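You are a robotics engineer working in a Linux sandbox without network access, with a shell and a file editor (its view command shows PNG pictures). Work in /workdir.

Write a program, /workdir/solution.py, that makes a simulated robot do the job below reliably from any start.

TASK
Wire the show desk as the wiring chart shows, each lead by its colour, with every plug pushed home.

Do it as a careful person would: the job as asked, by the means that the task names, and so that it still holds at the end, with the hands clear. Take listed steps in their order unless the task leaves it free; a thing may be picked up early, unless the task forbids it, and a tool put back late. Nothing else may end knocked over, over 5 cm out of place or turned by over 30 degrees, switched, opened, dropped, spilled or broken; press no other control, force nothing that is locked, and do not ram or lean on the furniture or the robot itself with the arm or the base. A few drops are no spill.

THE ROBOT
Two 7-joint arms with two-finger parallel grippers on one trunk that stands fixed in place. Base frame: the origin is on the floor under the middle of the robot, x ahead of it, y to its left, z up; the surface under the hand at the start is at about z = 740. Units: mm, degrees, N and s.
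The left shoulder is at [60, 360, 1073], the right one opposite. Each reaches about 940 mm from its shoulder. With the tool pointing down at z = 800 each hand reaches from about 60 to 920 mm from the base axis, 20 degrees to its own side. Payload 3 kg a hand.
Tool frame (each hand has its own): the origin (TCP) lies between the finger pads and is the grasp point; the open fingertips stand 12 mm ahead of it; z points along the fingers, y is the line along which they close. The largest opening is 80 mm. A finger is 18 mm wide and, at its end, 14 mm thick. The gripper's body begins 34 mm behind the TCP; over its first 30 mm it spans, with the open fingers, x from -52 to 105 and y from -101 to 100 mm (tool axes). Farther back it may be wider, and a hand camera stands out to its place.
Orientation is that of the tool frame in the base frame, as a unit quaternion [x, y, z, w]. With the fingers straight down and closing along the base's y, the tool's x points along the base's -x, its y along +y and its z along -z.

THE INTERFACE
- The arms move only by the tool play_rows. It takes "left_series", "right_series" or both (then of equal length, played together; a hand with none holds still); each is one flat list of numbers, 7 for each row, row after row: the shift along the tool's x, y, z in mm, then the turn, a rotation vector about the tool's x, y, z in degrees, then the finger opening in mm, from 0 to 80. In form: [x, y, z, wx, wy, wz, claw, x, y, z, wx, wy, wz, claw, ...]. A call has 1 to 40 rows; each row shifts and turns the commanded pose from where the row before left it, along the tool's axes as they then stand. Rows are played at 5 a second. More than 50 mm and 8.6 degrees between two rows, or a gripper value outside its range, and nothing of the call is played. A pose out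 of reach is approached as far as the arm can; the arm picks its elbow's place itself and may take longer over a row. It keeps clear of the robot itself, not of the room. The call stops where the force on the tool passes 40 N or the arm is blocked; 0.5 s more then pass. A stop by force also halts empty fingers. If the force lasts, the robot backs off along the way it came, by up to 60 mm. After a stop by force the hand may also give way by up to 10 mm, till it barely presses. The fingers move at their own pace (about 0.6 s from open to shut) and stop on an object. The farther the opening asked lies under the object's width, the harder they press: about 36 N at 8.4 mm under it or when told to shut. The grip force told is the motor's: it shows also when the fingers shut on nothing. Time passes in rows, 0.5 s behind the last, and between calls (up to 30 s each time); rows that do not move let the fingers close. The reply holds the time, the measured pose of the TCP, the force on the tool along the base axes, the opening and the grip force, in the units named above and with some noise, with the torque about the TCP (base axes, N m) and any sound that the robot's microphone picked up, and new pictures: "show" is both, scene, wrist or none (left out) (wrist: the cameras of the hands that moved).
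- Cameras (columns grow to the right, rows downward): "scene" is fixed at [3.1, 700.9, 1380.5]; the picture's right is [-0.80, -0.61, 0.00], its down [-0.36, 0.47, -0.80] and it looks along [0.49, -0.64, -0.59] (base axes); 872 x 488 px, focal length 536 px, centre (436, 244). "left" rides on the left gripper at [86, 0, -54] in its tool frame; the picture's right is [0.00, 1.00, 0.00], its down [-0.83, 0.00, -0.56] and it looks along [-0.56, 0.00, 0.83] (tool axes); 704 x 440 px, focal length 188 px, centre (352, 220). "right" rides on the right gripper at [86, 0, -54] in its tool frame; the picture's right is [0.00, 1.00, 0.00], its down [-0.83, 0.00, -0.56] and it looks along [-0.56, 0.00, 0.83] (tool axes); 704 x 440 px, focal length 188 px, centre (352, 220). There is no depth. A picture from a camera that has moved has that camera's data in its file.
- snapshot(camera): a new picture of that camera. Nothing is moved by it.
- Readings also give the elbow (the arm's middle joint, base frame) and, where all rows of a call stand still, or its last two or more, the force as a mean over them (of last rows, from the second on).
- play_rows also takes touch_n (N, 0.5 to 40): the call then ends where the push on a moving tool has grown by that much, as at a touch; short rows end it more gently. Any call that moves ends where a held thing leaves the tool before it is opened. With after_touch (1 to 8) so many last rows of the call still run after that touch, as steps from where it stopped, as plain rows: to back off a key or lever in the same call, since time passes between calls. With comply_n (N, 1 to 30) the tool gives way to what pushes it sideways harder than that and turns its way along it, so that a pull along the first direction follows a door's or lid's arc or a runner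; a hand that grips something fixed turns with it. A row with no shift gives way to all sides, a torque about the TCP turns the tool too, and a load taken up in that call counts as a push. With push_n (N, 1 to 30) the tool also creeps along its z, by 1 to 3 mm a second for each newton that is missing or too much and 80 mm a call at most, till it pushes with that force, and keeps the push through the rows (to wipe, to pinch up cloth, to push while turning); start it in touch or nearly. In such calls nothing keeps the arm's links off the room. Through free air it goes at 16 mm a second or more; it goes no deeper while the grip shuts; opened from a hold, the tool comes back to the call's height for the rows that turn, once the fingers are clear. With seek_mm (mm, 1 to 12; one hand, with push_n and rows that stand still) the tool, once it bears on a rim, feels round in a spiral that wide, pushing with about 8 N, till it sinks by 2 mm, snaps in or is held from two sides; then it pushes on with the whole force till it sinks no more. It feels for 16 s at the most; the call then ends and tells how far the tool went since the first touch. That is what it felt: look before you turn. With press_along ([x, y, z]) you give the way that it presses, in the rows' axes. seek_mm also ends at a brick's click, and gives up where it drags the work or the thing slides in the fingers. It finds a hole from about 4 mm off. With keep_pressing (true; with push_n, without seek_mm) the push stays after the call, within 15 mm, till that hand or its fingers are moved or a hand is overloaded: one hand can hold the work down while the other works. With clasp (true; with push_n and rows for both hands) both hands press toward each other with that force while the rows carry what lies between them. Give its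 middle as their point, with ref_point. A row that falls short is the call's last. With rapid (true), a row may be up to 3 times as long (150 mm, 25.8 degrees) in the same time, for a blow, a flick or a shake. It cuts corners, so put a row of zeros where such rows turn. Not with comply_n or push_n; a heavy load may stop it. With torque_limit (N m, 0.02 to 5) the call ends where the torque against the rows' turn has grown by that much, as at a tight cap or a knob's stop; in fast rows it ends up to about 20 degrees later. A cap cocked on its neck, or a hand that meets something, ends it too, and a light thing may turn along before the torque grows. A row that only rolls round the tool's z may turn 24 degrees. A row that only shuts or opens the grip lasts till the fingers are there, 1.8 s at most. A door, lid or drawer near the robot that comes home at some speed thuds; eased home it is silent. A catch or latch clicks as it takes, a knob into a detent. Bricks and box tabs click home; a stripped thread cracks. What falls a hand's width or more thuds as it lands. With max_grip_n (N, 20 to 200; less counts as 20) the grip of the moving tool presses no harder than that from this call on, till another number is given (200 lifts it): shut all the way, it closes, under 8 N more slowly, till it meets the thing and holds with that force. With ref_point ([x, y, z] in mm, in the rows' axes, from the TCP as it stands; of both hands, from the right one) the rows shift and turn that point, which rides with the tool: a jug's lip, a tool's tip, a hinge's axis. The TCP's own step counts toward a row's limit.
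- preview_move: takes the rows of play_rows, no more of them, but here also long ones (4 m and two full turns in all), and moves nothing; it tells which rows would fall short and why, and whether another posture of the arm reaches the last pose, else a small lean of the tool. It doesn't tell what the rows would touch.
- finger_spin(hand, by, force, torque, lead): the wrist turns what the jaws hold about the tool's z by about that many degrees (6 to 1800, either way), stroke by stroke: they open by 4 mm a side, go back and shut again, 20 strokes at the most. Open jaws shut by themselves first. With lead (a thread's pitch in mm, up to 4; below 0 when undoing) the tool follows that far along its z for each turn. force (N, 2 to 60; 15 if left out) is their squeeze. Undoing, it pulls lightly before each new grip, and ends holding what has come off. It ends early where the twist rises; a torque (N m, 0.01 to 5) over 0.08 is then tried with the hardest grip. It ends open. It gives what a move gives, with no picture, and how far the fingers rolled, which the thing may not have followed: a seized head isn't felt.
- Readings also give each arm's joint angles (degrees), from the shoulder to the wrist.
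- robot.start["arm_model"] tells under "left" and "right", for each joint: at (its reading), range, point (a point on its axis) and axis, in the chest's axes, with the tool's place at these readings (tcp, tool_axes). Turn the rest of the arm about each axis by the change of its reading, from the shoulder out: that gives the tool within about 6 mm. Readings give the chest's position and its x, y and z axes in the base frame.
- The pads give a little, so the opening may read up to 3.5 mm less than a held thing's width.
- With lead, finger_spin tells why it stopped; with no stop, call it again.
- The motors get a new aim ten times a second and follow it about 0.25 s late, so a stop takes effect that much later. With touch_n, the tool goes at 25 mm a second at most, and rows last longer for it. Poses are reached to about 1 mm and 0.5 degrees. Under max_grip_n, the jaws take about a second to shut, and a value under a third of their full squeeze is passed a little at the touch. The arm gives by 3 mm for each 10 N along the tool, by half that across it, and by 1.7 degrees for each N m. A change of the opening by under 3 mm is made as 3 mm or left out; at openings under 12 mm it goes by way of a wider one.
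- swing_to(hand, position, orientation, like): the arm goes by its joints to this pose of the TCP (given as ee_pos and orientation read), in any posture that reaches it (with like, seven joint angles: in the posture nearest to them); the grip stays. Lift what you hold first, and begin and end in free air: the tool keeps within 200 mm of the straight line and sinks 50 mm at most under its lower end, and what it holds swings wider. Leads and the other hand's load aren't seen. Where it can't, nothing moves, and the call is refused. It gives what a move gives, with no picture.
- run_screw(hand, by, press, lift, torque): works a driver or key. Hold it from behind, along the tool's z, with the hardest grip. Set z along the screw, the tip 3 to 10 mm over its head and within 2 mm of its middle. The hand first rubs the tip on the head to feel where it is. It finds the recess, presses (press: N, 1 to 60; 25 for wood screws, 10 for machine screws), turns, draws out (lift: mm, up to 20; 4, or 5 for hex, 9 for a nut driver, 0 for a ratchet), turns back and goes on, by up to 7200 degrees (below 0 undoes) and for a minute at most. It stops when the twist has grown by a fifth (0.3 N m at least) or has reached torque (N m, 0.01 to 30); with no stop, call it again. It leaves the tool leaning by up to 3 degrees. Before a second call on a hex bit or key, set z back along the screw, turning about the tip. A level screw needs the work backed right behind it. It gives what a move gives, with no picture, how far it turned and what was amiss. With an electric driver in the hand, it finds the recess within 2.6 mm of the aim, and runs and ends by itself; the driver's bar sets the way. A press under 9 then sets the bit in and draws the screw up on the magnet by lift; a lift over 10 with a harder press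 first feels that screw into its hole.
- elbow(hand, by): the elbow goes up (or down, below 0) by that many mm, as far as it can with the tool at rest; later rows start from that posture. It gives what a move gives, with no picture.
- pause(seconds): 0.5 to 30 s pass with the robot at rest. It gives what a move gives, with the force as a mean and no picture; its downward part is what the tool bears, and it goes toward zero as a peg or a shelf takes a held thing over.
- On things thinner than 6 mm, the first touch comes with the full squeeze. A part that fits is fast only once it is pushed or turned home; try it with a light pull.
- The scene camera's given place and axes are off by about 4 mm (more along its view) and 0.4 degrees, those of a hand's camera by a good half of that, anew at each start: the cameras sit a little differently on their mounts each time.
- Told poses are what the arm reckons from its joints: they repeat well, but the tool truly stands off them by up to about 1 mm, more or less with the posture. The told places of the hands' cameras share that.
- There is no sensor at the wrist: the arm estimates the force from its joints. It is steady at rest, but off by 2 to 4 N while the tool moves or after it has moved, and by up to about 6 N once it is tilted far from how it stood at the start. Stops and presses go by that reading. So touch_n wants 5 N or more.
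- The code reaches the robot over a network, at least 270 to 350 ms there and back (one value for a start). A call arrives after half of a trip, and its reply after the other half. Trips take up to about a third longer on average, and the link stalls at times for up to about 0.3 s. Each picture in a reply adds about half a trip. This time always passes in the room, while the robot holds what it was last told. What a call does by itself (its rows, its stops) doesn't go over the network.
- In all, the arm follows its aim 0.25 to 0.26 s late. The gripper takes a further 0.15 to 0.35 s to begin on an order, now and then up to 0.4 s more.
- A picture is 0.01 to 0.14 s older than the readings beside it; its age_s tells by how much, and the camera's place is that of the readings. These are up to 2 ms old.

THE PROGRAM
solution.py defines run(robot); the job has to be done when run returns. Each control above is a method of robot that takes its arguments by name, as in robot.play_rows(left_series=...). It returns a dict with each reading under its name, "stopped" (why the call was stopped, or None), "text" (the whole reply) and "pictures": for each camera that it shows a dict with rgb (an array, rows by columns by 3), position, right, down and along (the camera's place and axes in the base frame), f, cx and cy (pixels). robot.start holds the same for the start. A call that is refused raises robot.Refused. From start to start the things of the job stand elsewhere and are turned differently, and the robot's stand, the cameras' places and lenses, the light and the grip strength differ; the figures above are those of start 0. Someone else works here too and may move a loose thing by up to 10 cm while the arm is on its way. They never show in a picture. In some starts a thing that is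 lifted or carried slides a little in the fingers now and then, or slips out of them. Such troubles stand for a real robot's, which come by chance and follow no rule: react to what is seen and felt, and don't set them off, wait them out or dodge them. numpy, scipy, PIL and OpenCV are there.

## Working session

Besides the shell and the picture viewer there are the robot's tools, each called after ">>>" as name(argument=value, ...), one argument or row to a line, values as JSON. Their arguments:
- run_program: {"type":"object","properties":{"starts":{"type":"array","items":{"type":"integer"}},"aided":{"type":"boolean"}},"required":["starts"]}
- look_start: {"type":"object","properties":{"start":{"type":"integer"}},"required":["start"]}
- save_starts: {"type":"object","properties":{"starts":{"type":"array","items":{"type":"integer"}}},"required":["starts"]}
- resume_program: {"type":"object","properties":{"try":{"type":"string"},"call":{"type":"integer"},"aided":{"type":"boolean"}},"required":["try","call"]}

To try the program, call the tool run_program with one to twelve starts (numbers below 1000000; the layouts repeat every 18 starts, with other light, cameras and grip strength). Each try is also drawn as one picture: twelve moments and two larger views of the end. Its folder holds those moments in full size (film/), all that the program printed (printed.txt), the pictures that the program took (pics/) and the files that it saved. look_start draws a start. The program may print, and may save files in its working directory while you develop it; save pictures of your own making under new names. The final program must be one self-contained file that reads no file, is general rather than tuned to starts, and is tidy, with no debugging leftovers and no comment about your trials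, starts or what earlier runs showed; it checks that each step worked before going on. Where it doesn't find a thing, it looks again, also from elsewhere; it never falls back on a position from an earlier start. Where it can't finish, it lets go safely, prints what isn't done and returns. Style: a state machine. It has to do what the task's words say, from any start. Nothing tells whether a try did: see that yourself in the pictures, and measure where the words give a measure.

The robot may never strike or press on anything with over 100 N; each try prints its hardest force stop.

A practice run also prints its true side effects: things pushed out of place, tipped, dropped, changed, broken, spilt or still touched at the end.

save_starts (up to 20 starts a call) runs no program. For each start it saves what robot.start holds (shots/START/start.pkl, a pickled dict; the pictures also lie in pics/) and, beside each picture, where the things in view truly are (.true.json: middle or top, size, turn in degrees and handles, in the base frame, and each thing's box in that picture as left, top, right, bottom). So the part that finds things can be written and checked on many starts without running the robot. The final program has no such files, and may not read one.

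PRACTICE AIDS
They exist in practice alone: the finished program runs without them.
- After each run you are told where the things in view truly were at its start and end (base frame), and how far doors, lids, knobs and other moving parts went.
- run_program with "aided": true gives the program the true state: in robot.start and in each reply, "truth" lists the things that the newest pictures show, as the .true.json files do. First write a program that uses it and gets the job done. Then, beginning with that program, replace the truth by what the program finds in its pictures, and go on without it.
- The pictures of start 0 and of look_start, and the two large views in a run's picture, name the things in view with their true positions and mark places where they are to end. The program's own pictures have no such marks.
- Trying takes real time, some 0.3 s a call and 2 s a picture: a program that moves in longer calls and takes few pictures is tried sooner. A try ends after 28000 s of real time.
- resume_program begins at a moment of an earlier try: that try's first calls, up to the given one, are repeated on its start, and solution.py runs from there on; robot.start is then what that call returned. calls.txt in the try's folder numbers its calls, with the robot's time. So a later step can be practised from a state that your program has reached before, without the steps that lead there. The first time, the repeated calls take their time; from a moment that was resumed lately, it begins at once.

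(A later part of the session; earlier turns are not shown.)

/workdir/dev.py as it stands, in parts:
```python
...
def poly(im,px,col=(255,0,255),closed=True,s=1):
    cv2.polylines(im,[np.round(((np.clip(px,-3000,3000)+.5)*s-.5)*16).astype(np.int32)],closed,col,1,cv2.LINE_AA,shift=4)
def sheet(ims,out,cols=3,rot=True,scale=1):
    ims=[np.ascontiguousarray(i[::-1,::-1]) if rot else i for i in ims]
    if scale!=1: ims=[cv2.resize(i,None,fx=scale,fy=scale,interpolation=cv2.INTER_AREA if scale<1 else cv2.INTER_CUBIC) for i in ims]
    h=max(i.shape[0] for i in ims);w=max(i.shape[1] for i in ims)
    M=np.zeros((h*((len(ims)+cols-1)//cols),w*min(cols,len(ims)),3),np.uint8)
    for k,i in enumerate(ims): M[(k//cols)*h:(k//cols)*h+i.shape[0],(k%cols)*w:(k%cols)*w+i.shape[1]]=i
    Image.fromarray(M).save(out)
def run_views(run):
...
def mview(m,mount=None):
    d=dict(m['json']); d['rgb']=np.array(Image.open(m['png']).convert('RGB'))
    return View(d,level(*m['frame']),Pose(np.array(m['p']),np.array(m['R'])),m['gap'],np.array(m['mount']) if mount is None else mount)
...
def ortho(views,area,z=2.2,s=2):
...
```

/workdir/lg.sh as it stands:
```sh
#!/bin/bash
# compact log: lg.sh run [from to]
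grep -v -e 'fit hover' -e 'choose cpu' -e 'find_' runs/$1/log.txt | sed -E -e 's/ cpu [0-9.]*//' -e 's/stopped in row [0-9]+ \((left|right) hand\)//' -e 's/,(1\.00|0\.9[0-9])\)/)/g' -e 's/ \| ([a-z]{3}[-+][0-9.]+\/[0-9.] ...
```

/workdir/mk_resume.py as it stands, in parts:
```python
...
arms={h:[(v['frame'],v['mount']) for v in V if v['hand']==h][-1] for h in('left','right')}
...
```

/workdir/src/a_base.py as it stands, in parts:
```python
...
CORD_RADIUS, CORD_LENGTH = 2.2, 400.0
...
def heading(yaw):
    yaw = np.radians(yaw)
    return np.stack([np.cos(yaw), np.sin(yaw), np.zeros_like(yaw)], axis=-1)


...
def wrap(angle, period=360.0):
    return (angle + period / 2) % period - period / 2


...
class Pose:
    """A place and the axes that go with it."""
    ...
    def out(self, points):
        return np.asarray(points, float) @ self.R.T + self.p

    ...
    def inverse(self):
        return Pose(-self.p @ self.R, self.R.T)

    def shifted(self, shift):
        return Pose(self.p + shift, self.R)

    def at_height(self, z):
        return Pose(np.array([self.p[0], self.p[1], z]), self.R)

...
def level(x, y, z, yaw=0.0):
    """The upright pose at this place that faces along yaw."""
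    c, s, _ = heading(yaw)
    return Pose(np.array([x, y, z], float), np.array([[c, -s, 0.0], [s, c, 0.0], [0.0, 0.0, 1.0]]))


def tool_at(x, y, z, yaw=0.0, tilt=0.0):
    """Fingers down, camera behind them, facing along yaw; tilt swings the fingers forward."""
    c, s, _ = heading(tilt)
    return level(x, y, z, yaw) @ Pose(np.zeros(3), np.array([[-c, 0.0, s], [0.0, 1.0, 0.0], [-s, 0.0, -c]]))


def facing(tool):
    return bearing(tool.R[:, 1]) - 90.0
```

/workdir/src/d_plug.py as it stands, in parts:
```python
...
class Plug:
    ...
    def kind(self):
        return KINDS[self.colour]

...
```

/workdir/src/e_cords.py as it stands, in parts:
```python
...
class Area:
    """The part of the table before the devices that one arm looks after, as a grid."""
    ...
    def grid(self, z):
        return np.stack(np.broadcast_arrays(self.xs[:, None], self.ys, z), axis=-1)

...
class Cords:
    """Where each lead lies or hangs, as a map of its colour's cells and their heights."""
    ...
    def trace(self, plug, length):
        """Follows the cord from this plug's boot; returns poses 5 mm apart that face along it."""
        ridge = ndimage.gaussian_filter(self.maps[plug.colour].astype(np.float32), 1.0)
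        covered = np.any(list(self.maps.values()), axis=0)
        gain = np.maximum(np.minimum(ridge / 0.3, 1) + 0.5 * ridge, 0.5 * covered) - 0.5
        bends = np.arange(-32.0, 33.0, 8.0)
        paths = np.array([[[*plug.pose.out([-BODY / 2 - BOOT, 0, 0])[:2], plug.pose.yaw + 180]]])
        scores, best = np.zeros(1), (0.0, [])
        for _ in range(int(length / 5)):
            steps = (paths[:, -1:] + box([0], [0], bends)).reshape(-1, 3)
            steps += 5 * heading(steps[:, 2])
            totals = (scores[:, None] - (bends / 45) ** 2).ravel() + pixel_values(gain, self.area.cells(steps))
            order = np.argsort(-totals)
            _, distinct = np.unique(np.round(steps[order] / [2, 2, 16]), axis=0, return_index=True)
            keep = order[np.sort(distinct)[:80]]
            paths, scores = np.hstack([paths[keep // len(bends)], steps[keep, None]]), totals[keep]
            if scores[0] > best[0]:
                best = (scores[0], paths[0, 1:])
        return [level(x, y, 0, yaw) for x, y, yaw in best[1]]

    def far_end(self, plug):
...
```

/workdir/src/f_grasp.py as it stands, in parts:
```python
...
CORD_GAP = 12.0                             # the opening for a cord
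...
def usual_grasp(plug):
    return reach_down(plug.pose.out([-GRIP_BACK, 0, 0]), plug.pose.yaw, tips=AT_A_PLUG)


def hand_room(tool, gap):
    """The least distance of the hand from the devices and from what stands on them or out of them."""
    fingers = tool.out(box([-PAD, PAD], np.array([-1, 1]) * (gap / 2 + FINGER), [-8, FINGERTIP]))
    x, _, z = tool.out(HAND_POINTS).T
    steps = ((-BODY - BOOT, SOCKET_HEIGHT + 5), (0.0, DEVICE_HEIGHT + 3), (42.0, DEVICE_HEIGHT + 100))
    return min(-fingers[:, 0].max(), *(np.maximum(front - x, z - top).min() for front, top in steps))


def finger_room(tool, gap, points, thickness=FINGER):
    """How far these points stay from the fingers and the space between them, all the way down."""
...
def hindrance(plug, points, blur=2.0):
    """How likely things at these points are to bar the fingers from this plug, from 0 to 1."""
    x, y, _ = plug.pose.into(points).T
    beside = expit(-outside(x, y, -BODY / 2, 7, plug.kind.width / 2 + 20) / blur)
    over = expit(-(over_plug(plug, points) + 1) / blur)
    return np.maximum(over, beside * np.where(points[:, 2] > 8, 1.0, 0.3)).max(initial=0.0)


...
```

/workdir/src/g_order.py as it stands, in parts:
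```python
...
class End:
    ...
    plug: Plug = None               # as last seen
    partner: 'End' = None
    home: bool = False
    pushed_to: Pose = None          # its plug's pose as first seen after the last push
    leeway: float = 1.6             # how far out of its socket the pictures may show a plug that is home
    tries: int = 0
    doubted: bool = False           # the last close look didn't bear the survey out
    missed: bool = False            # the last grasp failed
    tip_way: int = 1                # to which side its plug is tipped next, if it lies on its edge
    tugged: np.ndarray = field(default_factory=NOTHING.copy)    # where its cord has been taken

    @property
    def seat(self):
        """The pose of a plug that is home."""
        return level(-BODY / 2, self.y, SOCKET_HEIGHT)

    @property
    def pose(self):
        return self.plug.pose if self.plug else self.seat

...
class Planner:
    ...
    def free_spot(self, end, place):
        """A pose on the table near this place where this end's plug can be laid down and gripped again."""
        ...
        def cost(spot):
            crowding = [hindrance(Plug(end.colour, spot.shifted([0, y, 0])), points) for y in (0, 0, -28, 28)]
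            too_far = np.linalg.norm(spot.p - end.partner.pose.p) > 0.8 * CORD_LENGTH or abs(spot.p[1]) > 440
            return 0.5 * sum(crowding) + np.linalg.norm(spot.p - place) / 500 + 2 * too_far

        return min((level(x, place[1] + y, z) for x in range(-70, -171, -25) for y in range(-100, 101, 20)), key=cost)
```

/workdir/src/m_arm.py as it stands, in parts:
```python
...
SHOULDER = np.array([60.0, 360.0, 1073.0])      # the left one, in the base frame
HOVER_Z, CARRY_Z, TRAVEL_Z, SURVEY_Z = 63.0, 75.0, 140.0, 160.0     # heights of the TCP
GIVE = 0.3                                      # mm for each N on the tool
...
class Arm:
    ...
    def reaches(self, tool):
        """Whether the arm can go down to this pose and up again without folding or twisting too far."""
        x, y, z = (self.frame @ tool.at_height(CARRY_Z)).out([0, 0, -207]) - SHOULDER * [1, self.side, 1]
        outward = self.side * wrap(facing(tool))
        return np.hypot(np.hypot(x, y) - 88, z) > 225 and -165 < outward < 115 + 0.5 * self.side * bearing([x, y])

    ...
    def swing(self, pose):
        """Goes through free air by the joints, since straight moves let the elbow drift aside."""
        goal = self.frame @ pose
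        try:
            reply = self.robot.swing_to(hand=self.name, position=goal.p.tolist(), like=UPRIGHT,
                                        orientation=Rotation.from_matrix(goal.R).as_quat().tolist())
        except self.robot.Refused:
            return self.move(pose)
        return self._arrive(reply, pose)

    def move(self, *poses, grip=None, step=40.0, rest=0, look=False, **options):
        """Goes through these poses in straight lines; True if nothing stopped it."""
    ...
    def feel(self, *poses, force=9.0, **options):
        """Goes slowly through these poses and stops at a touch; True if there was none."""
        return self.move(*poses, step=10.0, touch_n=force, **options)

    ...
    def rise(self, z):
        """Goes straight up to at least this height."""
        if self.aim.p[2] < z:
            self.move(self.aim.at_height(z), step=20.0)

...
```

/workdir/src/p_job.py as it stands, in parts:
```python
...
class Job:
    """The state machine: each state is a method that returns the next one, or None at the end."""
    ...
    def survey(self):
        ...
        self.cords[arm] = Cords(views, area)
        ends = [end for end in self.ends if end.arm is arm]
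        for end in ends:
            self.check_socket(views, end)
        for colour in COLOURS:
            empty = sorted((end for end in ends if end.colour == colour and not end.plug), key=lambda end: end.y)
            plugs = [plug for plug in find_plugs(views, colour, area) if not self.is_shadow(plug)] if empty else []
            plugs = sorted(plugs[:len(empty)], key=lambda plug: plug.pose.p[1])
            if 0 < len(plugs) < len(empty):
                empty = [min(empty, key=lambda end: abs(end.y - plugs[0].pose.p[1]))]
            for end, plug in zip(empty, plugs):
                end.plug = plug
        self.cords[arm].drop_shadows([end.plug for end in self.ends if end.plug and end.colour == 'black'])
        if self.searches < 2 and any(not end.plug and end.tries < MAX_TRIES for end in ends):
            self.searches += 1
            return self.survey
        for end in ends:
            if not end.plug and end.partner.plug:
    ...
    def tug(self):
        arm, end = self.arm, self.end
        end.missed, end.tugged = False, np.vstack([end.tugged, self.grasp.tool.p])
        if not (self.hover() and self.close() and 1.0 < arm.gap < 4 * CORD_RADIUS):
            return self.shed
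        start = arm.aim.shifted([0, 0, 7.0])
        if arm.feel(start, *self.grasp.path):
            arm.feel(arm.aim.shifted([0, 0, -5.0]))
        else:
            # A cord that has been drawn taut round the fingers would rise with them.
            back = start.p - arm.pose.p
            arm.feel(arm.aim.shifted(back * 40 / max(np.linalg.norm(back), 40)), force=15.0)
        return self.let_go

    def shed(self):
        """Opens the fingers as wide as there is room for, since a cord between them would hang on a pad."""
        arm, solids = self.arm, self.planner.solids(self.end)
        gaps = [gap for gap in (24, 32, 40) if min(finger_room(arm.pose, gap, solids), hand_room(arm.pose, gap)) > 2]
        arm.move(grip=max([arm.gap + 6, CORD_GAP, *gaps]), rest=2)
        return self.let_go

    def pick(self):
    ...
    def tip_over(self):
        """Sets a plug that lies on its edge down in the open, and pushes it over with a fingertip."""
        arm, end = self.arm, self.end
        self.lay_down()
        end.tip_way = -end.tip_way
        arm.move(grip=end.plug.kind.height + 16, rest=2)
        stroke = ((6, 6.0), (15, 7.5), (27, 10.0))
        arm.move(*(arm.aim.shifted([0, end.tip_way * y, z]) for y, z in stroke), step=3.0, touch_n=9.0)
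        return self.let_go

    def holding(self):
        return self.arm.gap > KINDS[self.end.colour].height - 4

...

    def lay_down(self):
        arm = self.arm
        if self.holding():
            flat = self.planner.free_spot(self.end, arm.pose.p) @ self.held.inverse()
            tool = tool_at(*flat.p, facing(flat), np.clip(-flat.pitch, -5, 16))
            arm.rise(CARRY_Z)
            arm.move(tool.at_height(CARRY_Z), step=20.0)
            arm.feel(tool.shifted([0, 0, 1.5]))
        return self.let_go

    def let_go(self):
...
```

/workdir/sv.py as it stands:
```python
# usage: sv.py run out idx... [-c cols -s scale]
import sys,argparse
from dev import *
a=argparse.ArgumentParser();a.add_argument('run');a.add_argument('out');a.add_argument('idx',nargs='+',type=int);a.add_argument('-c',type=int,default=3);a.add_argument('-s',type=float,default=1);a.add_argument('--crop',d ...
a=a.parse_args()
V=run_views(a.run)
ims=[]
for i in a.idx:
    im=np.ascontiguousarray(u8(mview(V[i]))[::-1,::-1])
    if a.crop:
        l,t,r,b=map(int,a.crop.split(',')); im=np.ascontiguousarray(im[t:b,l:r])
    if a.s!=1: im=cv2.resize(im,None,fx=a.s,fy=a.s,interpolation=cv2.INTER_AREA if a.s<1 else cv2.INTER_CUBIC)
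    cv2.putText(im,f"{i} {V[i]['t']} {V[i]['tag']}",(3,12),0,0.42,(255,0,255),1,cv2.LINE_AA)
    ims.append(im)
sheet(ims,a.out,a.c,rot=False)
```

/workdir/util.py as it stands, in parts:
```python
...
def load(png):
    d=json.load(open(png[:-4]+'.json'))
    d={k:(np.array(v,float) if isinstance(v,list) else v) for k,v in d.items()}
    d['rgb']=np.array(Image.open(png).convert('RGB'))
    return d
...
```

View /workdir/v/a.png

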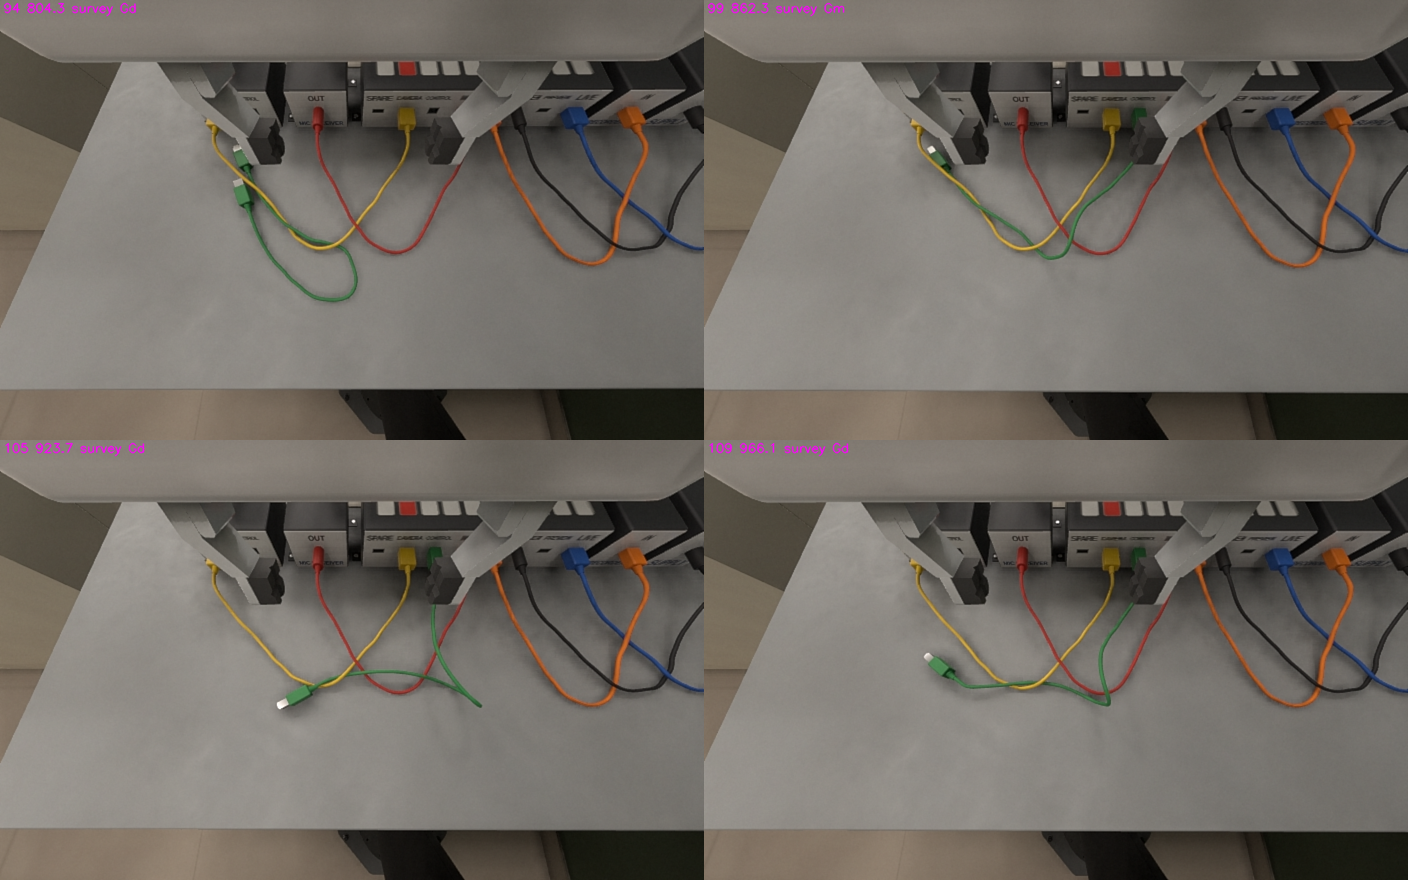

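```bash
cd /workdir && cat > t_legs.py <<'E'
from dev import *
import re
from multiprocessing import Pool
CN=dict(Y='yellow',G='green',R='red',O='orange',K='black',B='blue')
def area_of(C,plugs,L):
    a,b=([p.pose,*C.trace(p,L)] for p in plugs)
    x,y,_=np.array([s.p for s in a+b[::-1]]).T
    return (x@np.roll(y,-1)-y@np.roll(x,-1))/2,len(a),len(b)
def job(run):
    V=run_views(run); out=[]; seen=set()
    for l in open(f'runs/{run}/log.txt'):
        m=re.match(r'[0-9.]+ survey v(\d+) (.*?)\|',l)
        if not m: continue
        k=int(m.group(1)); P={}
        for c,e,v in re.findall(r'([A-Z])([md])\(([^)]*)\)',m.group(2)):
            x,y,z,yaw,mt=map(float,v.split(','))
            if z<25 and mt>0: P.setdefault(c,[]).append(Plug(CN[c],level(x,y,z,yaw)))
        P={c:sorted(p,key=lambda p:p.pose.p[1]) for c,p in P.items() if len(p)==2}
        key={c:(c,*np.round(np.r_[p[0].pose.p[:2],p[1].pose.p[:2]]/6)) for c,p in P.items()}
        if all(key[c] in seen for c in P): continue
        try: C=Cords([mview(v) for v in V[k:k+3]],Area(1 if V[k]['hand']=='left' else -1))
        except Exception as e: continue
        for c,p in P.items():
            seen.add(key[c]); out.append((run,k,c,*area_of(C,p,180),area_of(C,p,140)[0]))
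    return out
if __name__=='__main__':
    runs=[r[5:] for r in sorted(glob.glob('runs/03[12]_*')+glob.glob('runs/021_*')+glob.glob('runs/017_*'))]
    R=sum(Pool(2).map(job,runs,1),[]); pickle.dump(R,open('v/legs.pkl','wb'))
    A=np.array([r[3] for r in R]); print(len(R),np.histogram(A,[-1e9,-8000,-4000,-2000,-1000,0,1000,2000,4000,1e9])[0])
    for r in sorted(R,key=lambda r:-r[3])[:40]: print(*r[:3],round(r[3]),r[4],r[5],round(r[6]))
E
OMP_NUM_THREADS=1 timeout 570 python3 t_legs.py
```

```text
587 [547   8   1   7   7   3   0   7   7]
031_start84 76 B 11910 37 37 9572
017_start43 112 G 11125 37 37 8968
017_start43 129 G 8266 33 37 5964
017_start43 122 G 6787 37 37 6662
017_start43 126 G 6677 37 37 6686
017_start43 115 G 5654 37 36 5651
017_start47 54 O 5398 37 37 -495
032_start133 18 R 3235 37 37 1444
017_start43 18 R 3226 37 37 1534
021_start61 28 R 3164 37 37 1434
017_start43 23 R 3160 37 37 1494
031_start97 18 R 3120 37 37 1427
021_start61 23 R 3106 37 37 -1406
032_start133 36 R 3093 37 37 -1407
017_start41 39 R 792 37 35 1831
021_start55 93 G 447 37 37 271
017_start41 73 R 155 37 37 497
021_start55 90 G -151 37 37 -124
017_start43 100 G -161 37 37 -227
017_start43 96 G -256 37 37 -371
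021_start55 23 G -277 37 37 -260
017_start43 109 G -293 37 37 -390
021_start55 87 G -557 37 37 -559
032_start121 28 G -959 37 35 1605
032_start121 23 G -1051 37 35 1677
031_start79 23 R -1331 37 37 1469
021_start61 18 R -1341 37 37 1439
031_start97 33 R -1346 37 37 1541
031_start79 36 R -1396 37 37 1409
031_start79 18 R -1420 37 37 1425
017_start43 28 R -1452 37 37 1471
017_start43 23 G -3926 37 37 -3853
031_start86 93 B -5640 37 30 -5530
021_start61 23 G -6400 37 37 -5247
032_start118 41 O -6509 34 34 -5086
031_start86 104 B -6671 20 24 -6671
021_start55 80 G -6786 37 37 -4473
021_start55 28 G -7192 37 37 -4811
017_start41 76 R -7675 37 37 -5567
021_start68 120 B -7964 26 36 -7124
```

```bash
cd /workdir && cat > t_legs2.py <<'E'
from t_legs import *
ims=[]
for a in sys.argv[1:]:
    run,k,c=a.split(':'); k=int(k); V=run_views(run)
    l=[l for l in open(f'runs/{run}/log.txt') if f'survey v{k} ' in l][0]
    P=sorted((Plug(CN[c],level(*list(map(float,v.split(',')))[:4])) for v in re.findall(c+r'[md]\(([^)]*)\)',l)),key=lambda p:p.pose.p[1])
    views=[mview(v) for v in V[k:k+3]]; A=Area(1 if V[k]['hand']=='left' else -1); C=Cords(views,A)
    im,f=ortho(views,A,s=1.1)
    m=f(C.points[CN[c]]).astype(int); ok=(m>=0).all(1)&(m[:,0]<im.shape[1])&(m[:,1]<im.shape[0]); im=(im*0.8).astype(np.uint8); im[m[ok,1],m[ok,0]]=255
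    for p,col in zip(P,((255,0,255),(0,255,255))): poly(im,f([s.p for s in [p.pose,*C.trace(p,180)]]),col,False)
    cx=int(np.clip(f(np.mean([p.pose.p for p in P],0))[0],170,im.shape[1]-170)); im=np.ascontiguousarray(im[:,cx-170:cx+170])
    cv2.putText(im,a,(3,12),0,0.45,(255,255,0),1,cv2.LINE_AA); ims.append(im)
sheet(ims,'v/a.png',4,rot=False)
E
python3 t_legs2.py 031_start84:76:B 017_start43:112:G 017_start47:54:O 032_start133:18:R 017_start41:39:R 021_start55:93:G 017_start41:73:R 017_start43:100:G 021_start55:23:G 032_start121:28:G 032_start121:38:G 017_start43:23:G
```

```text
(no output)
```

View /workdir/v/a.png

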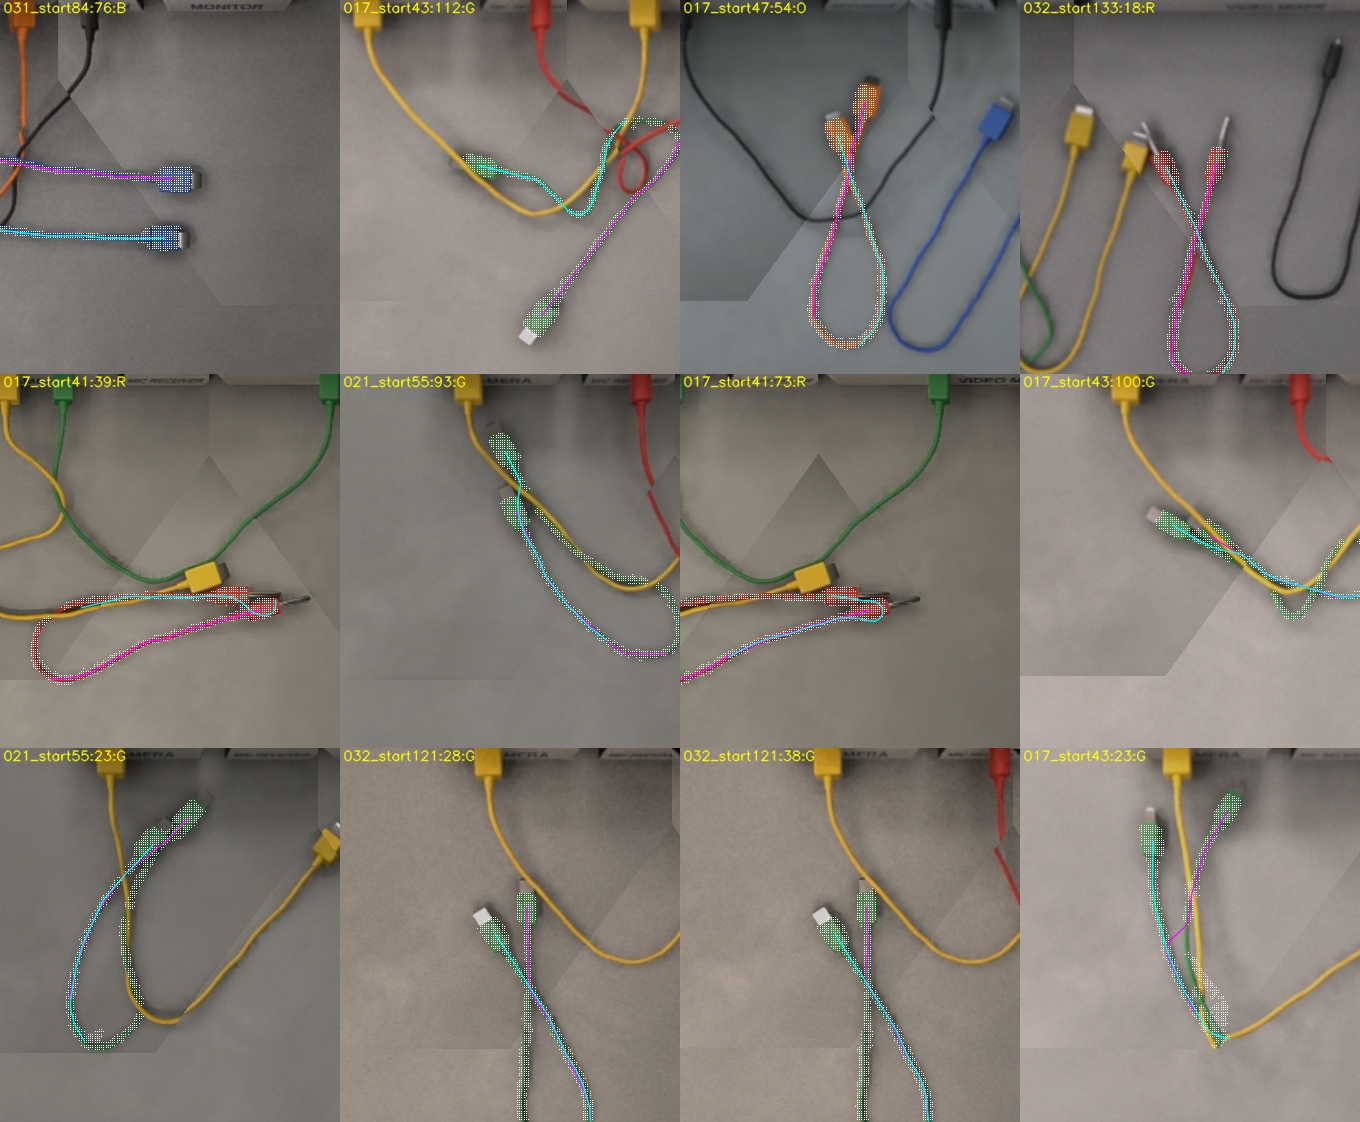

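```bash
cd /workdir && cp -r src old/src_032 && python3 - <<'E'
import re
def sub(f,a,b):
    s=open(f).read(); assert s.count(a)==1,(f,a,s.count(a)); open(f,'w').write(s.replace(a,b))
f='src/e_cords.py'
sub(f,'''        """Follows the cord from this plug's boot; returns poses 5 mm apart that face along it."""
        ridge = ndimage.gaussian_filter(self.maps[plug.colour].astype(np.float32), 1.0)
        covered = np.any(list(self.maps.values()), axis=0)
        gain = np.maximum(np.minimum(ridge / 0.3, 1) + 0.5 * ridge, 0.5 * covered) - 0.5
''','''        """Follows the cord from this plug's boot; returns poses 5 mm apart that face along it."""
        return self.best_path(plug, length)[1]

    def best_path(self, plug, length, taken=()):
        """The score and the poses of the likeliest run of this plug's cord, apart from the poses taken."""
        ridge = ndimage.gaussian_filter(self.maps[plug.colour].astype(np.float32), 1.0)
        covered = np.any(list(self.maps.values()), axis=0)
        gain = np.maximum(np.minimum(ridge / 0.3, 1) + 0.5 * ridge, 0.5 * covered) - 0.5
        for step in taken:
            gain[(np.hypot(*(self.area.grid(0) - step.p).T[:2]).T < 6) & (gain > 0)] = 0
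''')
sub(f,'''        return [level(x, y, 0, yaw) for x, y, yaw in best[1]]
''','''        return best[0], [level(x, y, 0, yaw) for x, y, yaw in best[1]]

    def crossed(self, right, left):
        """Whether the right one of these two plugs is on the left leg of their lead."""
        options = []
        for first, second, sign in ((right, left, 1), (left, right, -1)):
            score, leg = self.best_path(first, 0.45 * CORD_LENGTH)
            other_score, other_leg = self.best_path(second, 0.45 * CORD_LENGTH, leg)
            x, y, _ = np.array([step.p for step in (first.pose, *leg, *other_leg[::-1], second.pose)]).T
            options.append((score + other_score, sign * (x @ np.roll(y, -1) - y @ np.roll(x, -1)) / 2))
        return max(options)[1] > 1000       # mm^2 that the lead encloses, counted anticlockwise
''')
E
sed -e 's/return max(options)\[1\] > 1000.*/return max(options)[1]/' src/e_cords.py > v/e_area.py
python3 - <<'E'
s=open('/workdir/t_legs.py').read()
s=s.replace("CN=dict","exec(open('/workdir/v/e_area.py').read())\nCN=dict",1).replace("*area_of(C,p,180),area_of(C,p,140)[0]","C.crossed(*p),0,0,0")
open('/workdir/t_legs.py','w').write(s.replace("print(*r[:3],round(r[3]),r[4],r[5],round(r[6]))","print(*r[:3],round(r[3]),end='; ')"))
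E
OMP_NUM_THREADS=1 timeout 570 python3 t_legs.py
```

```text
587 [547  17   0   1   0   4   2  12   4]
031_start84 76 B 11910; 017_start43 112 G 11125; 017_start43 115 G 8684; 017_start47 54 O 5444; 032_start121 23 G 3326; 031_start79 23 R 3246; 017_start43 18 R 3208; 032_start133 18 R 3198; 031_start97 18 R 3185; 017_start43 23 R 3158; 017_start43 28 R 3148; 021_start61 28 R 3138; 032_start133 36 R 3137; 021_start61 23 R 3086; 017_start43 126 G 2518; 017_start43 122 G 2375; 021_start55 90 G 1820; 017_start43 129 G 1620; 017_start41 39 R 792; 017_start43 100 G 413; 017_start43 96 G 331; 021_start55 93 G 216; 017_start43 109 G -1023; 017_start41 73 R -5134; 021_start55 87 G -5422; 032_start121 28 G -5502; 031_start86 93 B -5537; 017_start43 23 G -5917; 031_start97 33 R -6074; 031_start79 36 R -6075; 021_start61 18 R -6090; 031_start79 18 R -6117; 021_start55 23 G -6278; 021_start61 23 G -6400; 032_start118 41 O -6509; 031_start86 104 B -6671; 021_start55 80 G -6786; 021_start55 28 G -7192; 017_start41 76 R -7675; 021_start68 120 B -7964; 
```

```bash
cd /workdir && cat > t_legs3.py <<'E'
from t_legs import *
src=open('v/e_area.py').read()
R=pickle.load(open('v/legs.pkl','rb')); R=sorted(R,key=lambda r:-r[3])[:44]
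if not os.path.exists('v/legs3.pkl'):
    D=[]
    for run,k,c,*_ in R:
        V=run_views(run); l=[l for l in open(f'runs/{run}/log.txt') if f'survey v{k} ' in l][0]
        P=sorted((list(map(float,v.split(',')))[:4] for v in re.findall(c+r'[md]\(([^)]*)\)',l)),key=lambda p:p[1])
        C=Cords([mview(v) for v in V[k:k+3]],Area(1 if V[k]['hand']=='left' else -1)); D.append((run,k,c,P,C.maps,V[k]['hand']))
    pickle.dump(D,open('v/legs3.pkl','wb'))
D=pickle.load(open('v/legs3.pkl','rb')); T={}
for st in (45,25,18,12):
    exec(src.replace('(bends / 45)',f'(bends / {st})'))
    for run,k,c,P,maps,h in D:
        C=Cords.__new__(Cords); C.maps=maps; C.area=Area(1 if h=='left' else -1)
        T.setdefault(f'{run[:3]}_{run[9:]}:{k}{c}',[]).append(round(C.crossed(*[Plug(CN[c],level(*p)) for p in P])/1000))
print('; '.join(f'{k} '+','.join(map(str,v)) for k,v in sorted(T.items())))
E
python3 t_legs3.py
```

```text
017_41:39R 1,3,2,2; 017_41:73R -5,1,1,1; 017_41:76R -8,-8,-8,-8; 017_41:90R -8,-8,-8,-8; 017_43:100G 0,0,0,-2; 017_43:109G -1,0,-1,1; 017_43:112G 11,11,11,8; 017_43:115G 9,2,3,6; 017_43:122G 2,2,8,5; 017_43:126G 3,2,8,9; 017_43:129G 2,5,3,3; 017_43:18R 3,-6,3,3; 017_43:23G -6,-6,-6,-6; 017_43:23R 3,3,3,3; 017_43:28R 3,-6,3,3; 017_43:96G 0,0,-1,-2; 017_47:54O 5,5,5,6; 021_55:23G -6,-6,-6,-6; 021_55:28G -7,-7,-7,-7; 021_55:80G -7,-7,-7,-7; 021_55:87G -5,-6,-5,-6; 021_55:90G 2,-3,-3,-2; 021_55:93G 0,8,8,8; 021_61:18R -6,3,3,3; 021_61:23G -6,-6,-6,-7; 021_61:23R 3,3,3,3; 021_61:28R 3,-6,-6,3; 021_68:120B -8,-8,-8,-8; 031_79:18R -6,3,3,3; 031_79:23R 3,3,3,3; 031_79:36R -6,3,3,3; 031_84:76B 12,12,12,12; 031_86:104B -7,-7,-7,-7; 031_86:93B -6,-6,-6,-6; 031_97:18R 3,3,3,3; 031_97:33R -6,3,3,3; 032_118:41O -7,-6,-6,-6; 032_118:46O -8,-8,-8,-8; 032_119:59K -9,-9,-9,-9; 032_120:28Y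 -9,-9,-9,-9; 032_121:23G 3,-6,-5,3; 032_121:28G -6,-6,4,3; 032_133:18R 3,3,3,3; 032_133:36R 3,-6,3,3
```

```bash
cd /workdir && python3 - <<'E'
def sub(f,a,b):
    s=open(f).read(); assert s.count(a)==1,(f,a,s.count(a)); open(f,'w').write(s.replace(a,b))
f='src/e_cords.py'
sub(f,"return self.best_path(plug, length)[1]","return self.best_path(plug, length, 45.0)[1]")
sub(f,'''    def best_path(self, plug, length, taken=()):
        """The score and the poses of the likeliest run of this plug's cord, apart from the poses taken."""
''','''    def best_path(self, plug, length, supple, taken=()):
        """The score and the poses of the likeliest run of this plug's cord, apart from the poses taken.

        A bend by the angle supple between two poses costs about as much as a stretch of cord gains.
        """
''')
sub(f,"(bends / 45)","(bends / supple)")
sub(f,"self.best_path(first, 0.45 * CORD_LENGTH)","self.best_path(first, 0.45 * CORD_LENGTH, 12.0)")
sub(f,"self.best_path(second, 0.45 * CORD_LENGTH, leg)","self.best_path(second, 0.45 * CORD_LENGTH, 12.0, leg)")
sub(f,'''        for step in taken:
            gain[(np.hypot(*(self.area.grid(0) - step.p).T[:2]).T < 6) & (gain > 0)] = 0
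''','''        for step in taken:
            gain[(np.linalg.norm(self.area.grid(0) - step.p, axis=-1) < 6) & (gain > 0)] = 0
''')

f='src/m_arm.py'
sub(f,'''        """Goes through free air by the joints, since straight moves let the elbow drift aside."""
        goal = self.frame @ pose
''','''        """Goes through free air; a wide turn, on which the hand sinks, is made high up and off the devices."""
        if abs(wrap(facing(pose) - facing(self.aim))) > 60:
            start, goal = (Pose(np.array([min(end.p[0], -110), end.p[1], max(end.p[2], TURN_Z)]), end.R)
                           for end in (self.aim, pose))
            self.rise(TRAVEL_Z)
            if not (self.move(start) and self.by_joints(goal)):
                return False
        return self.by_joints(pose)

    def by_joints(self, pose):
        """Goes to this pose by the joints, since straight moves let the elbow drift aside."""
        goal = self.frame @ pose
''')
sub(f,'''HOVER_Z, CARRY_Z, TRAVEL_Z, SURVEY_Z = 63.0, 75.0, 140.0, 160.0     # heights of the TCP''',
'''HOVER_Z, CARRY_Z, TRAVEL_Z, SURVEY_Z, TURN_Z = 63.0, 75.0, 140.0, 160.0, 200.0      # heights of the TCP''')

f='src/g_order.py'
sub(f,'''    tip_way: int = 1                # to which side its plug is tipped next, if it lies on its edge
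''','''    on_edge: int = 0                # how often its plug was found lying on its edge
''')
sub(f,'''            too_far = np.linalg.norm(spot.p - end.partner.pose.p) > 0.8 * CORD_LENGTH or abs(spot.p[1]) > 440
            return 0.5 * sum(crowding) + np.linalg.norm(spot.p - place) / 500 + 2 * too_far

        return min((level(x, place[1] + y, z) for x in range(-70, -171, -25) for y in range(-100, 101, 20)), key=cost)
''','''            too_far = np.linalg.norm(spot.p - end.partner.pose.p) > 0.8 * CORD_LENGTH or abs(spot.p[1]) > 440
            tool = usual_grasp(Plug(end.colour, spot))
            cramped = hand_room(tool, 40) < 12 or not end.arm.reaches(tool)
            return 0.5 * sum(crowding) + np.linalg.norm(spot.p - place) / 500 + 2 * (too_far or cramped)

        # It is laid along its cord, which would else spring round and wedge it between the fingers.
        return min((level(x, y, z, (y - end.partner.pose.p[1]) / 4.5)
                    for x in range(-70, -196, -25) for y in place[1] + np.arange(-100, 101, 20)), key=cost)
''')
sub(f,"crowding = [hindrance(Plug(end.colour, spot.shifted([0, y, 0])), points) for y in (0, 0, -28, 28)]",
"crowding = [hindrance(Plug(end.colour, spot @ level(0, y, 0)), points) for y in (0, 0, -28, 28)]")

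f='src/p_job.py'
sub(f,'''            if 0 < len(plugs) < len(empty):
''','''            if len(plugs) == 2 and self.cords[arm].crossed(*plugs):
                plugs.reverse()     # else the lead would be twisted, and roll its second plug over
            if 0 < len(plugs) < len(empty):
''')
sub(f,'''        """Sets a plug that lies on its edge down in the open, and pushes it over with a fingertip."""
        arm, end = self.arm, self.end
        self.lay_down()
        end.tip_way = -end.tip_way
        arm.move(grip=end.plug.kind.height + 16, rest=2)
        stroke = ((6, 6.0), (15, 7.5), (27, 10.0))
        arm.move(*(arm.aim.shifted([0, end.tip_way * y, z]) for y, z in stroke), step=3.0, touch_n=9.0)
        return self.let_go
''','''        """Sets a plug that lies on its edge down in the open; where that doesn't do, a fingertip pushes it over."""
        arm, end = self.arm, self.end
        self.set_down()
        end.on_edge += 1
        side = (-1, 0, 1, 0)[end.on_edge % 4] * heading(facing(arm.aim) + 90)
        if side.any():
            reach = (arm.gap - end.plug.kind.height) / 2
            stroke = [arm.aim.shifted(side * (reach + y) + [0, 0, z]) for y, z in ((-2, 6.0), (7, 7.5), (19, 10.0))]
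            arm.move(*stroke, step=3.0, touch_n=9.0)
        return self.let_go
''')
sub(f,'''    def lay_down(self):
        arm = self.arm
        if self.holding():
            flat = self.planner.free_spot(self.end, arm.pose.p) @ self.held.inverse()
            tool = tool_at(*flat.p, facing(flat), np.clip(-flat.pitch, -5, 16))
            arm.rise(CARRY_Z)
            arm.move(tool.at_height(CARRY_Z), step=20.0)
            arm.feel(tool.shifted([0, 0, 1.5]))
        return self.let_go
''','''    def set_down(self):
        """Lays the held plug on a free spot and opens the fingers wide."""
        arm = self.arm
        flat = self.planner.free_spot(self.end, arm.pose.p) @ self.held.inverse()
        tool = tool_at(*flat.p, facing(flat), np.clip(-flat.pitch, -5, 16))
        arm.rise(CARRY_Z)
        arm.move(tool.at_height(CARRY_Z), step=20.0)
        arm.feel(tool.shifted([0, 0, 1.5]))
        self.open_wide()

    def lay_down(self):
        if self.holding():
            self.set_down()
        return self.let_go
''')
sub(f,'''    def shed(self):
        """Opens the fingers as wide as there is room for, since a cord between them would hang on a pad."""
        arm, solids = self.arm, self.planner.solids(self.end)
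        gaps = [gap for gap in (24, 32, 40) if min(finger_room(arm.pose, gap, solids), hand_room(arm.pose, gap)) > 2]
        arm.move(grip=max([arm.gap + 6, CORD_GAP, *gaps]), rest=2)
        return self.let_go
''','''    def open_wide(self):
        """Opens the fingers as wide as there is room for, since a cord between them would hang on a pad."""
        arm, solids = self.arm, self.planner.solids(self.end)
        gaps = [gap for gap in (24, 32, 44) if min(finger_room(arm.pose, gap, solids), hand_room(arm.pose, gap)) > 2]
        arm.move(grip=max([arm.gap + 6, CORD_GAP, *gaps]), rest=2)
''')
sub(f,'''            return self.shed
''','''            self.open_wide()
            return self.let_go
''')
E
cat > exp_one.py <<'E'
_choose=Job.choose
def choose(self):
    if all(e.home for e in self.ends if e.colour=='green') or max(e.tries for e in self.ends)>7: return None
    for e in self.ends:
        if e.colour!='green' and not e.home: e.tries=0; e.home=True; e.plug=Plug(e.colour,e.seat)
    self.cords.setdefault(self.arms[1],self.cords[self.arms[0]])
    return _choose(self)
Job.choose=choose
E
python3 mk_resume.py 032_start121 341.0 exp_one.py
```

```text
1664 solution.py
['146 341.0 s play_rows\n'] ['Gm', 'Rd', 'Rm', 'Yd', 'Ym'] l
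```

>>> resume_program(
  try="032_start121",
  call=146,
  aided=true,
)

```text
start 121: the program ran to its end; ended at 686 s after 150 calls; force stops 0; side effects: none; picture: runs/034_start121/film.png
truly, at the start (base frame, mm): yellow lead middle [374.0, 105.0, 744.0]; yellow plug middle [503.0, 101.0, 746.0], turned -109.0 degrees; yellow plug middle [485.0, 42.0, 746.0], turned -103.0 degrees; green lead middle [356.0, 136.0, 745.0]; green plug middle [441.0, 230.0, 747.0], turned -57.0 degrees; green plug middle [479.0, 185.0, 747.0], turned -56.0 degrees; red lead middle [383.0, -40.0, 743.0]; red plug middle [513.0, -29.0, 747.0], turned -98.0 degrees; red plug middle [505.0, -88.0, 747.0], turned -98.0 degrees; orange lead middle [401.0, -348.0, 744.0]; orange plug middle [506.0, -276.0, 745.0], turned -68.0 degrees; orange plug middle [529.0, -331.0, 745.0], turned -68.0 degrees; black lead middle [400.0, -138.0, 743.0]; black plug middle [527.0, -156.0, 746.0], turned -112.0 degrees; black plug middle [505.0, -212.0, 746.0], turned -112.0 degrees; blue lead middle [313.0, -361.0, 743.0]
truly, at the end (base frame, mm): yellow lead middle [475.0, 120.0, 754.0]; yellow plug middle [580.0, 246.0, 772.0], turned -89.0 degrees; yellow plug middle [580.0, -10.0, 772.0], turned -90.0 degrees; green lead middle [430.0, 16.0, 765.0]; green plug middle [416.0, 178.0, 748.0], turned -35.0 degrees; green plug middle [582.0, -48.0, 772.0], turned 89.0 degrees; red lead middle [474.0, 14.0, 755.0]; red plug middle [591.0, 110.0, 772.0], turned -90.0 degrees; red plug middle [591.0, -86.0, 772.0], turned -90.0 degrees; orange lead middle [401.0, -348.0, 744.0]; orange plug middle [506.0, -276.0, 745.0], turned -68.0 degrees; orange plug middle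 [529.0, -331.0, 745.0], turned -68.0 degrees; black lead middle [400.0, -138.0, 743.0]; black plug middle [527.0, -156.0, 746.0], turned -112.0 degrees; black plug middle [505.0, -212.0, 746.0], turned -112.0 degrees; blue lead middle [313.0, -361.0, 743.0]
left: ['Gd']
```

```bash
cd /workdir && ./lg.sh 034_start121 | grep -v short | sed -e 's/Ym= Yd= Gm= //' -e 's/ Rm= Rd=//' | cut -c1-130; python3 sv.py 034_start121 v/a.png 5 9 13 17 -c 2 -s 0.9
```

```text
341.0 _restore -> survey
350.5 survey v0 Gd(-161,328,8.8,73)
350.5 choose Gd try1 at [-162.2 324.9 18.8] yaw 73 tilt 10 gap 25 cost 0.50 UNDER | Gd:0.5
366.6 pick tcp [-162.3 325.9 18.8] yaw 73.2 tilt 10.1 gap 13.2 -> tip_over
 ! 373.2 [-196. 325.1 19.3] F [-0.1, 1.8, 2.4] gap 13.2 [": TOUCH
374.9 tip_over tcp [-196. 325.1 19.3] yaw 53.7 tilt 8.2 gap 44.2
388.1 survey v4 Gd(-195,322,9.0,92)
388.1 choose Gd try2 at [-194.9 319.4 15.1] yaw 92 tilt 8 gap 25 cost 0.00 UNDER
404.2 pick tcp [-194.4 318.6 14.7] yaw -267.6 tilt 7.7 gap 13.4 -> tip_over
416.8 tip_over tcp [-223.7 336.4 24.2] yaw 52.1 tilt 8.2 gap 44.2
432.3 survey v8 Gd(-218,319,9.3,102)
432.3 choose Gd try3 at [-217.9 315.8 15.4] yaw 96 tilt 8 gap 27 cost 0.10 UNDER | Gd:0.1
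448.6 pick tcp [-218. 316.3 15.1] yaw -264.4 tilt 7.9 gap 13.4 -> tip_over
457.4 tip_over tcp [-196.4 334.6 13.9] yaw 56.1 tilt 8.1 gap 44.2
472.4 survey v12 Gd(-196,332,8.9,92)
472.4 choose Gd try4 at [-195.8 329.1 15.1] yaw 92 tilt 8 gap 25 cost 0.00 UNDER
487.8 pick tcp [-195.2 328.5 15.9] yaw -267.9 tilt 7.8 gap 13.4 -> tip_over
500.3 tip_over tcp [-168.8 306.1 25.9] yaw 54.5 tilt 8.4 gap 44.2
517.4 survey v16 Gd(-178,308,9.4,86)
517.4 choose Gd try5 at [-178.5 305.1 18.4] yaw 86 tilt 7 gap 25 cost 0.50 UNDER | Gd:0.5
533.7 pick tcp [-178.1 305.8 18.1] yaw 85.7 tilt 7.1 gap 13.2 -> tip_over
542.0 tip_over tcp [-195.7 343.9 17.6] yaw 58.5 tilt 7.8 gap 44.2
556.9 survey v20 Gd(-194,344,10.7,87)
556.9 choose Gd try6 at [-194.4 340.9 17.4] yaw 87 tilt 13 gap 25 cost 0.00 UNDER
572.3 pick tcp [-194.7 341.2 17.2] yaw 87.2 tilt 12.8 gap 13.4 -> tip_over
 ! 579.5 [-195.8 319.3 18.1] F [0.8, 0.5, 3.6] gap 13.4 [": TOUCH
585.0 tip_over tcp [-223.1 340.8 27.9] yaw 52.6 tilt 8.1 gap 44.2
601.5 survey v24 Gd(-216,318,9.2,101)
601.5 choose Gd try7 at [-215.5 314.6 15.2] yaw 95 tilt 7 gap 27 cost 0.10 UNDER | Gd:0.1
617.8 pick tcp [-214.9 314.4 15.2] yaw -264.6 tilt 7.1 gap 13.2 -> tip_over
626.9 tip_over tcp [-196.7 332.1 15.3] yaw 56.0 tilt 8.0 gap 44.2
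642.8 survey v28 Gd(-196,332,8.7,91)
642.8 choose Gd try8 at [-195.8 328.7 15.1] yaw 91 tilt 8 gap 25 cost 0.00 UNDER
658.6 pick tcp [-196. 328.6 15.7] yaw -269.1 tilt 7.6 gap 13.4 -> tip_over
671.1 tip_over tcp [-168.9 306.2 26.7] yaw 54.5 tilt 7.9 gap 44.2
685.5 survey v32 Gd(-178,309,9.1,85)
END ['Gd']
```

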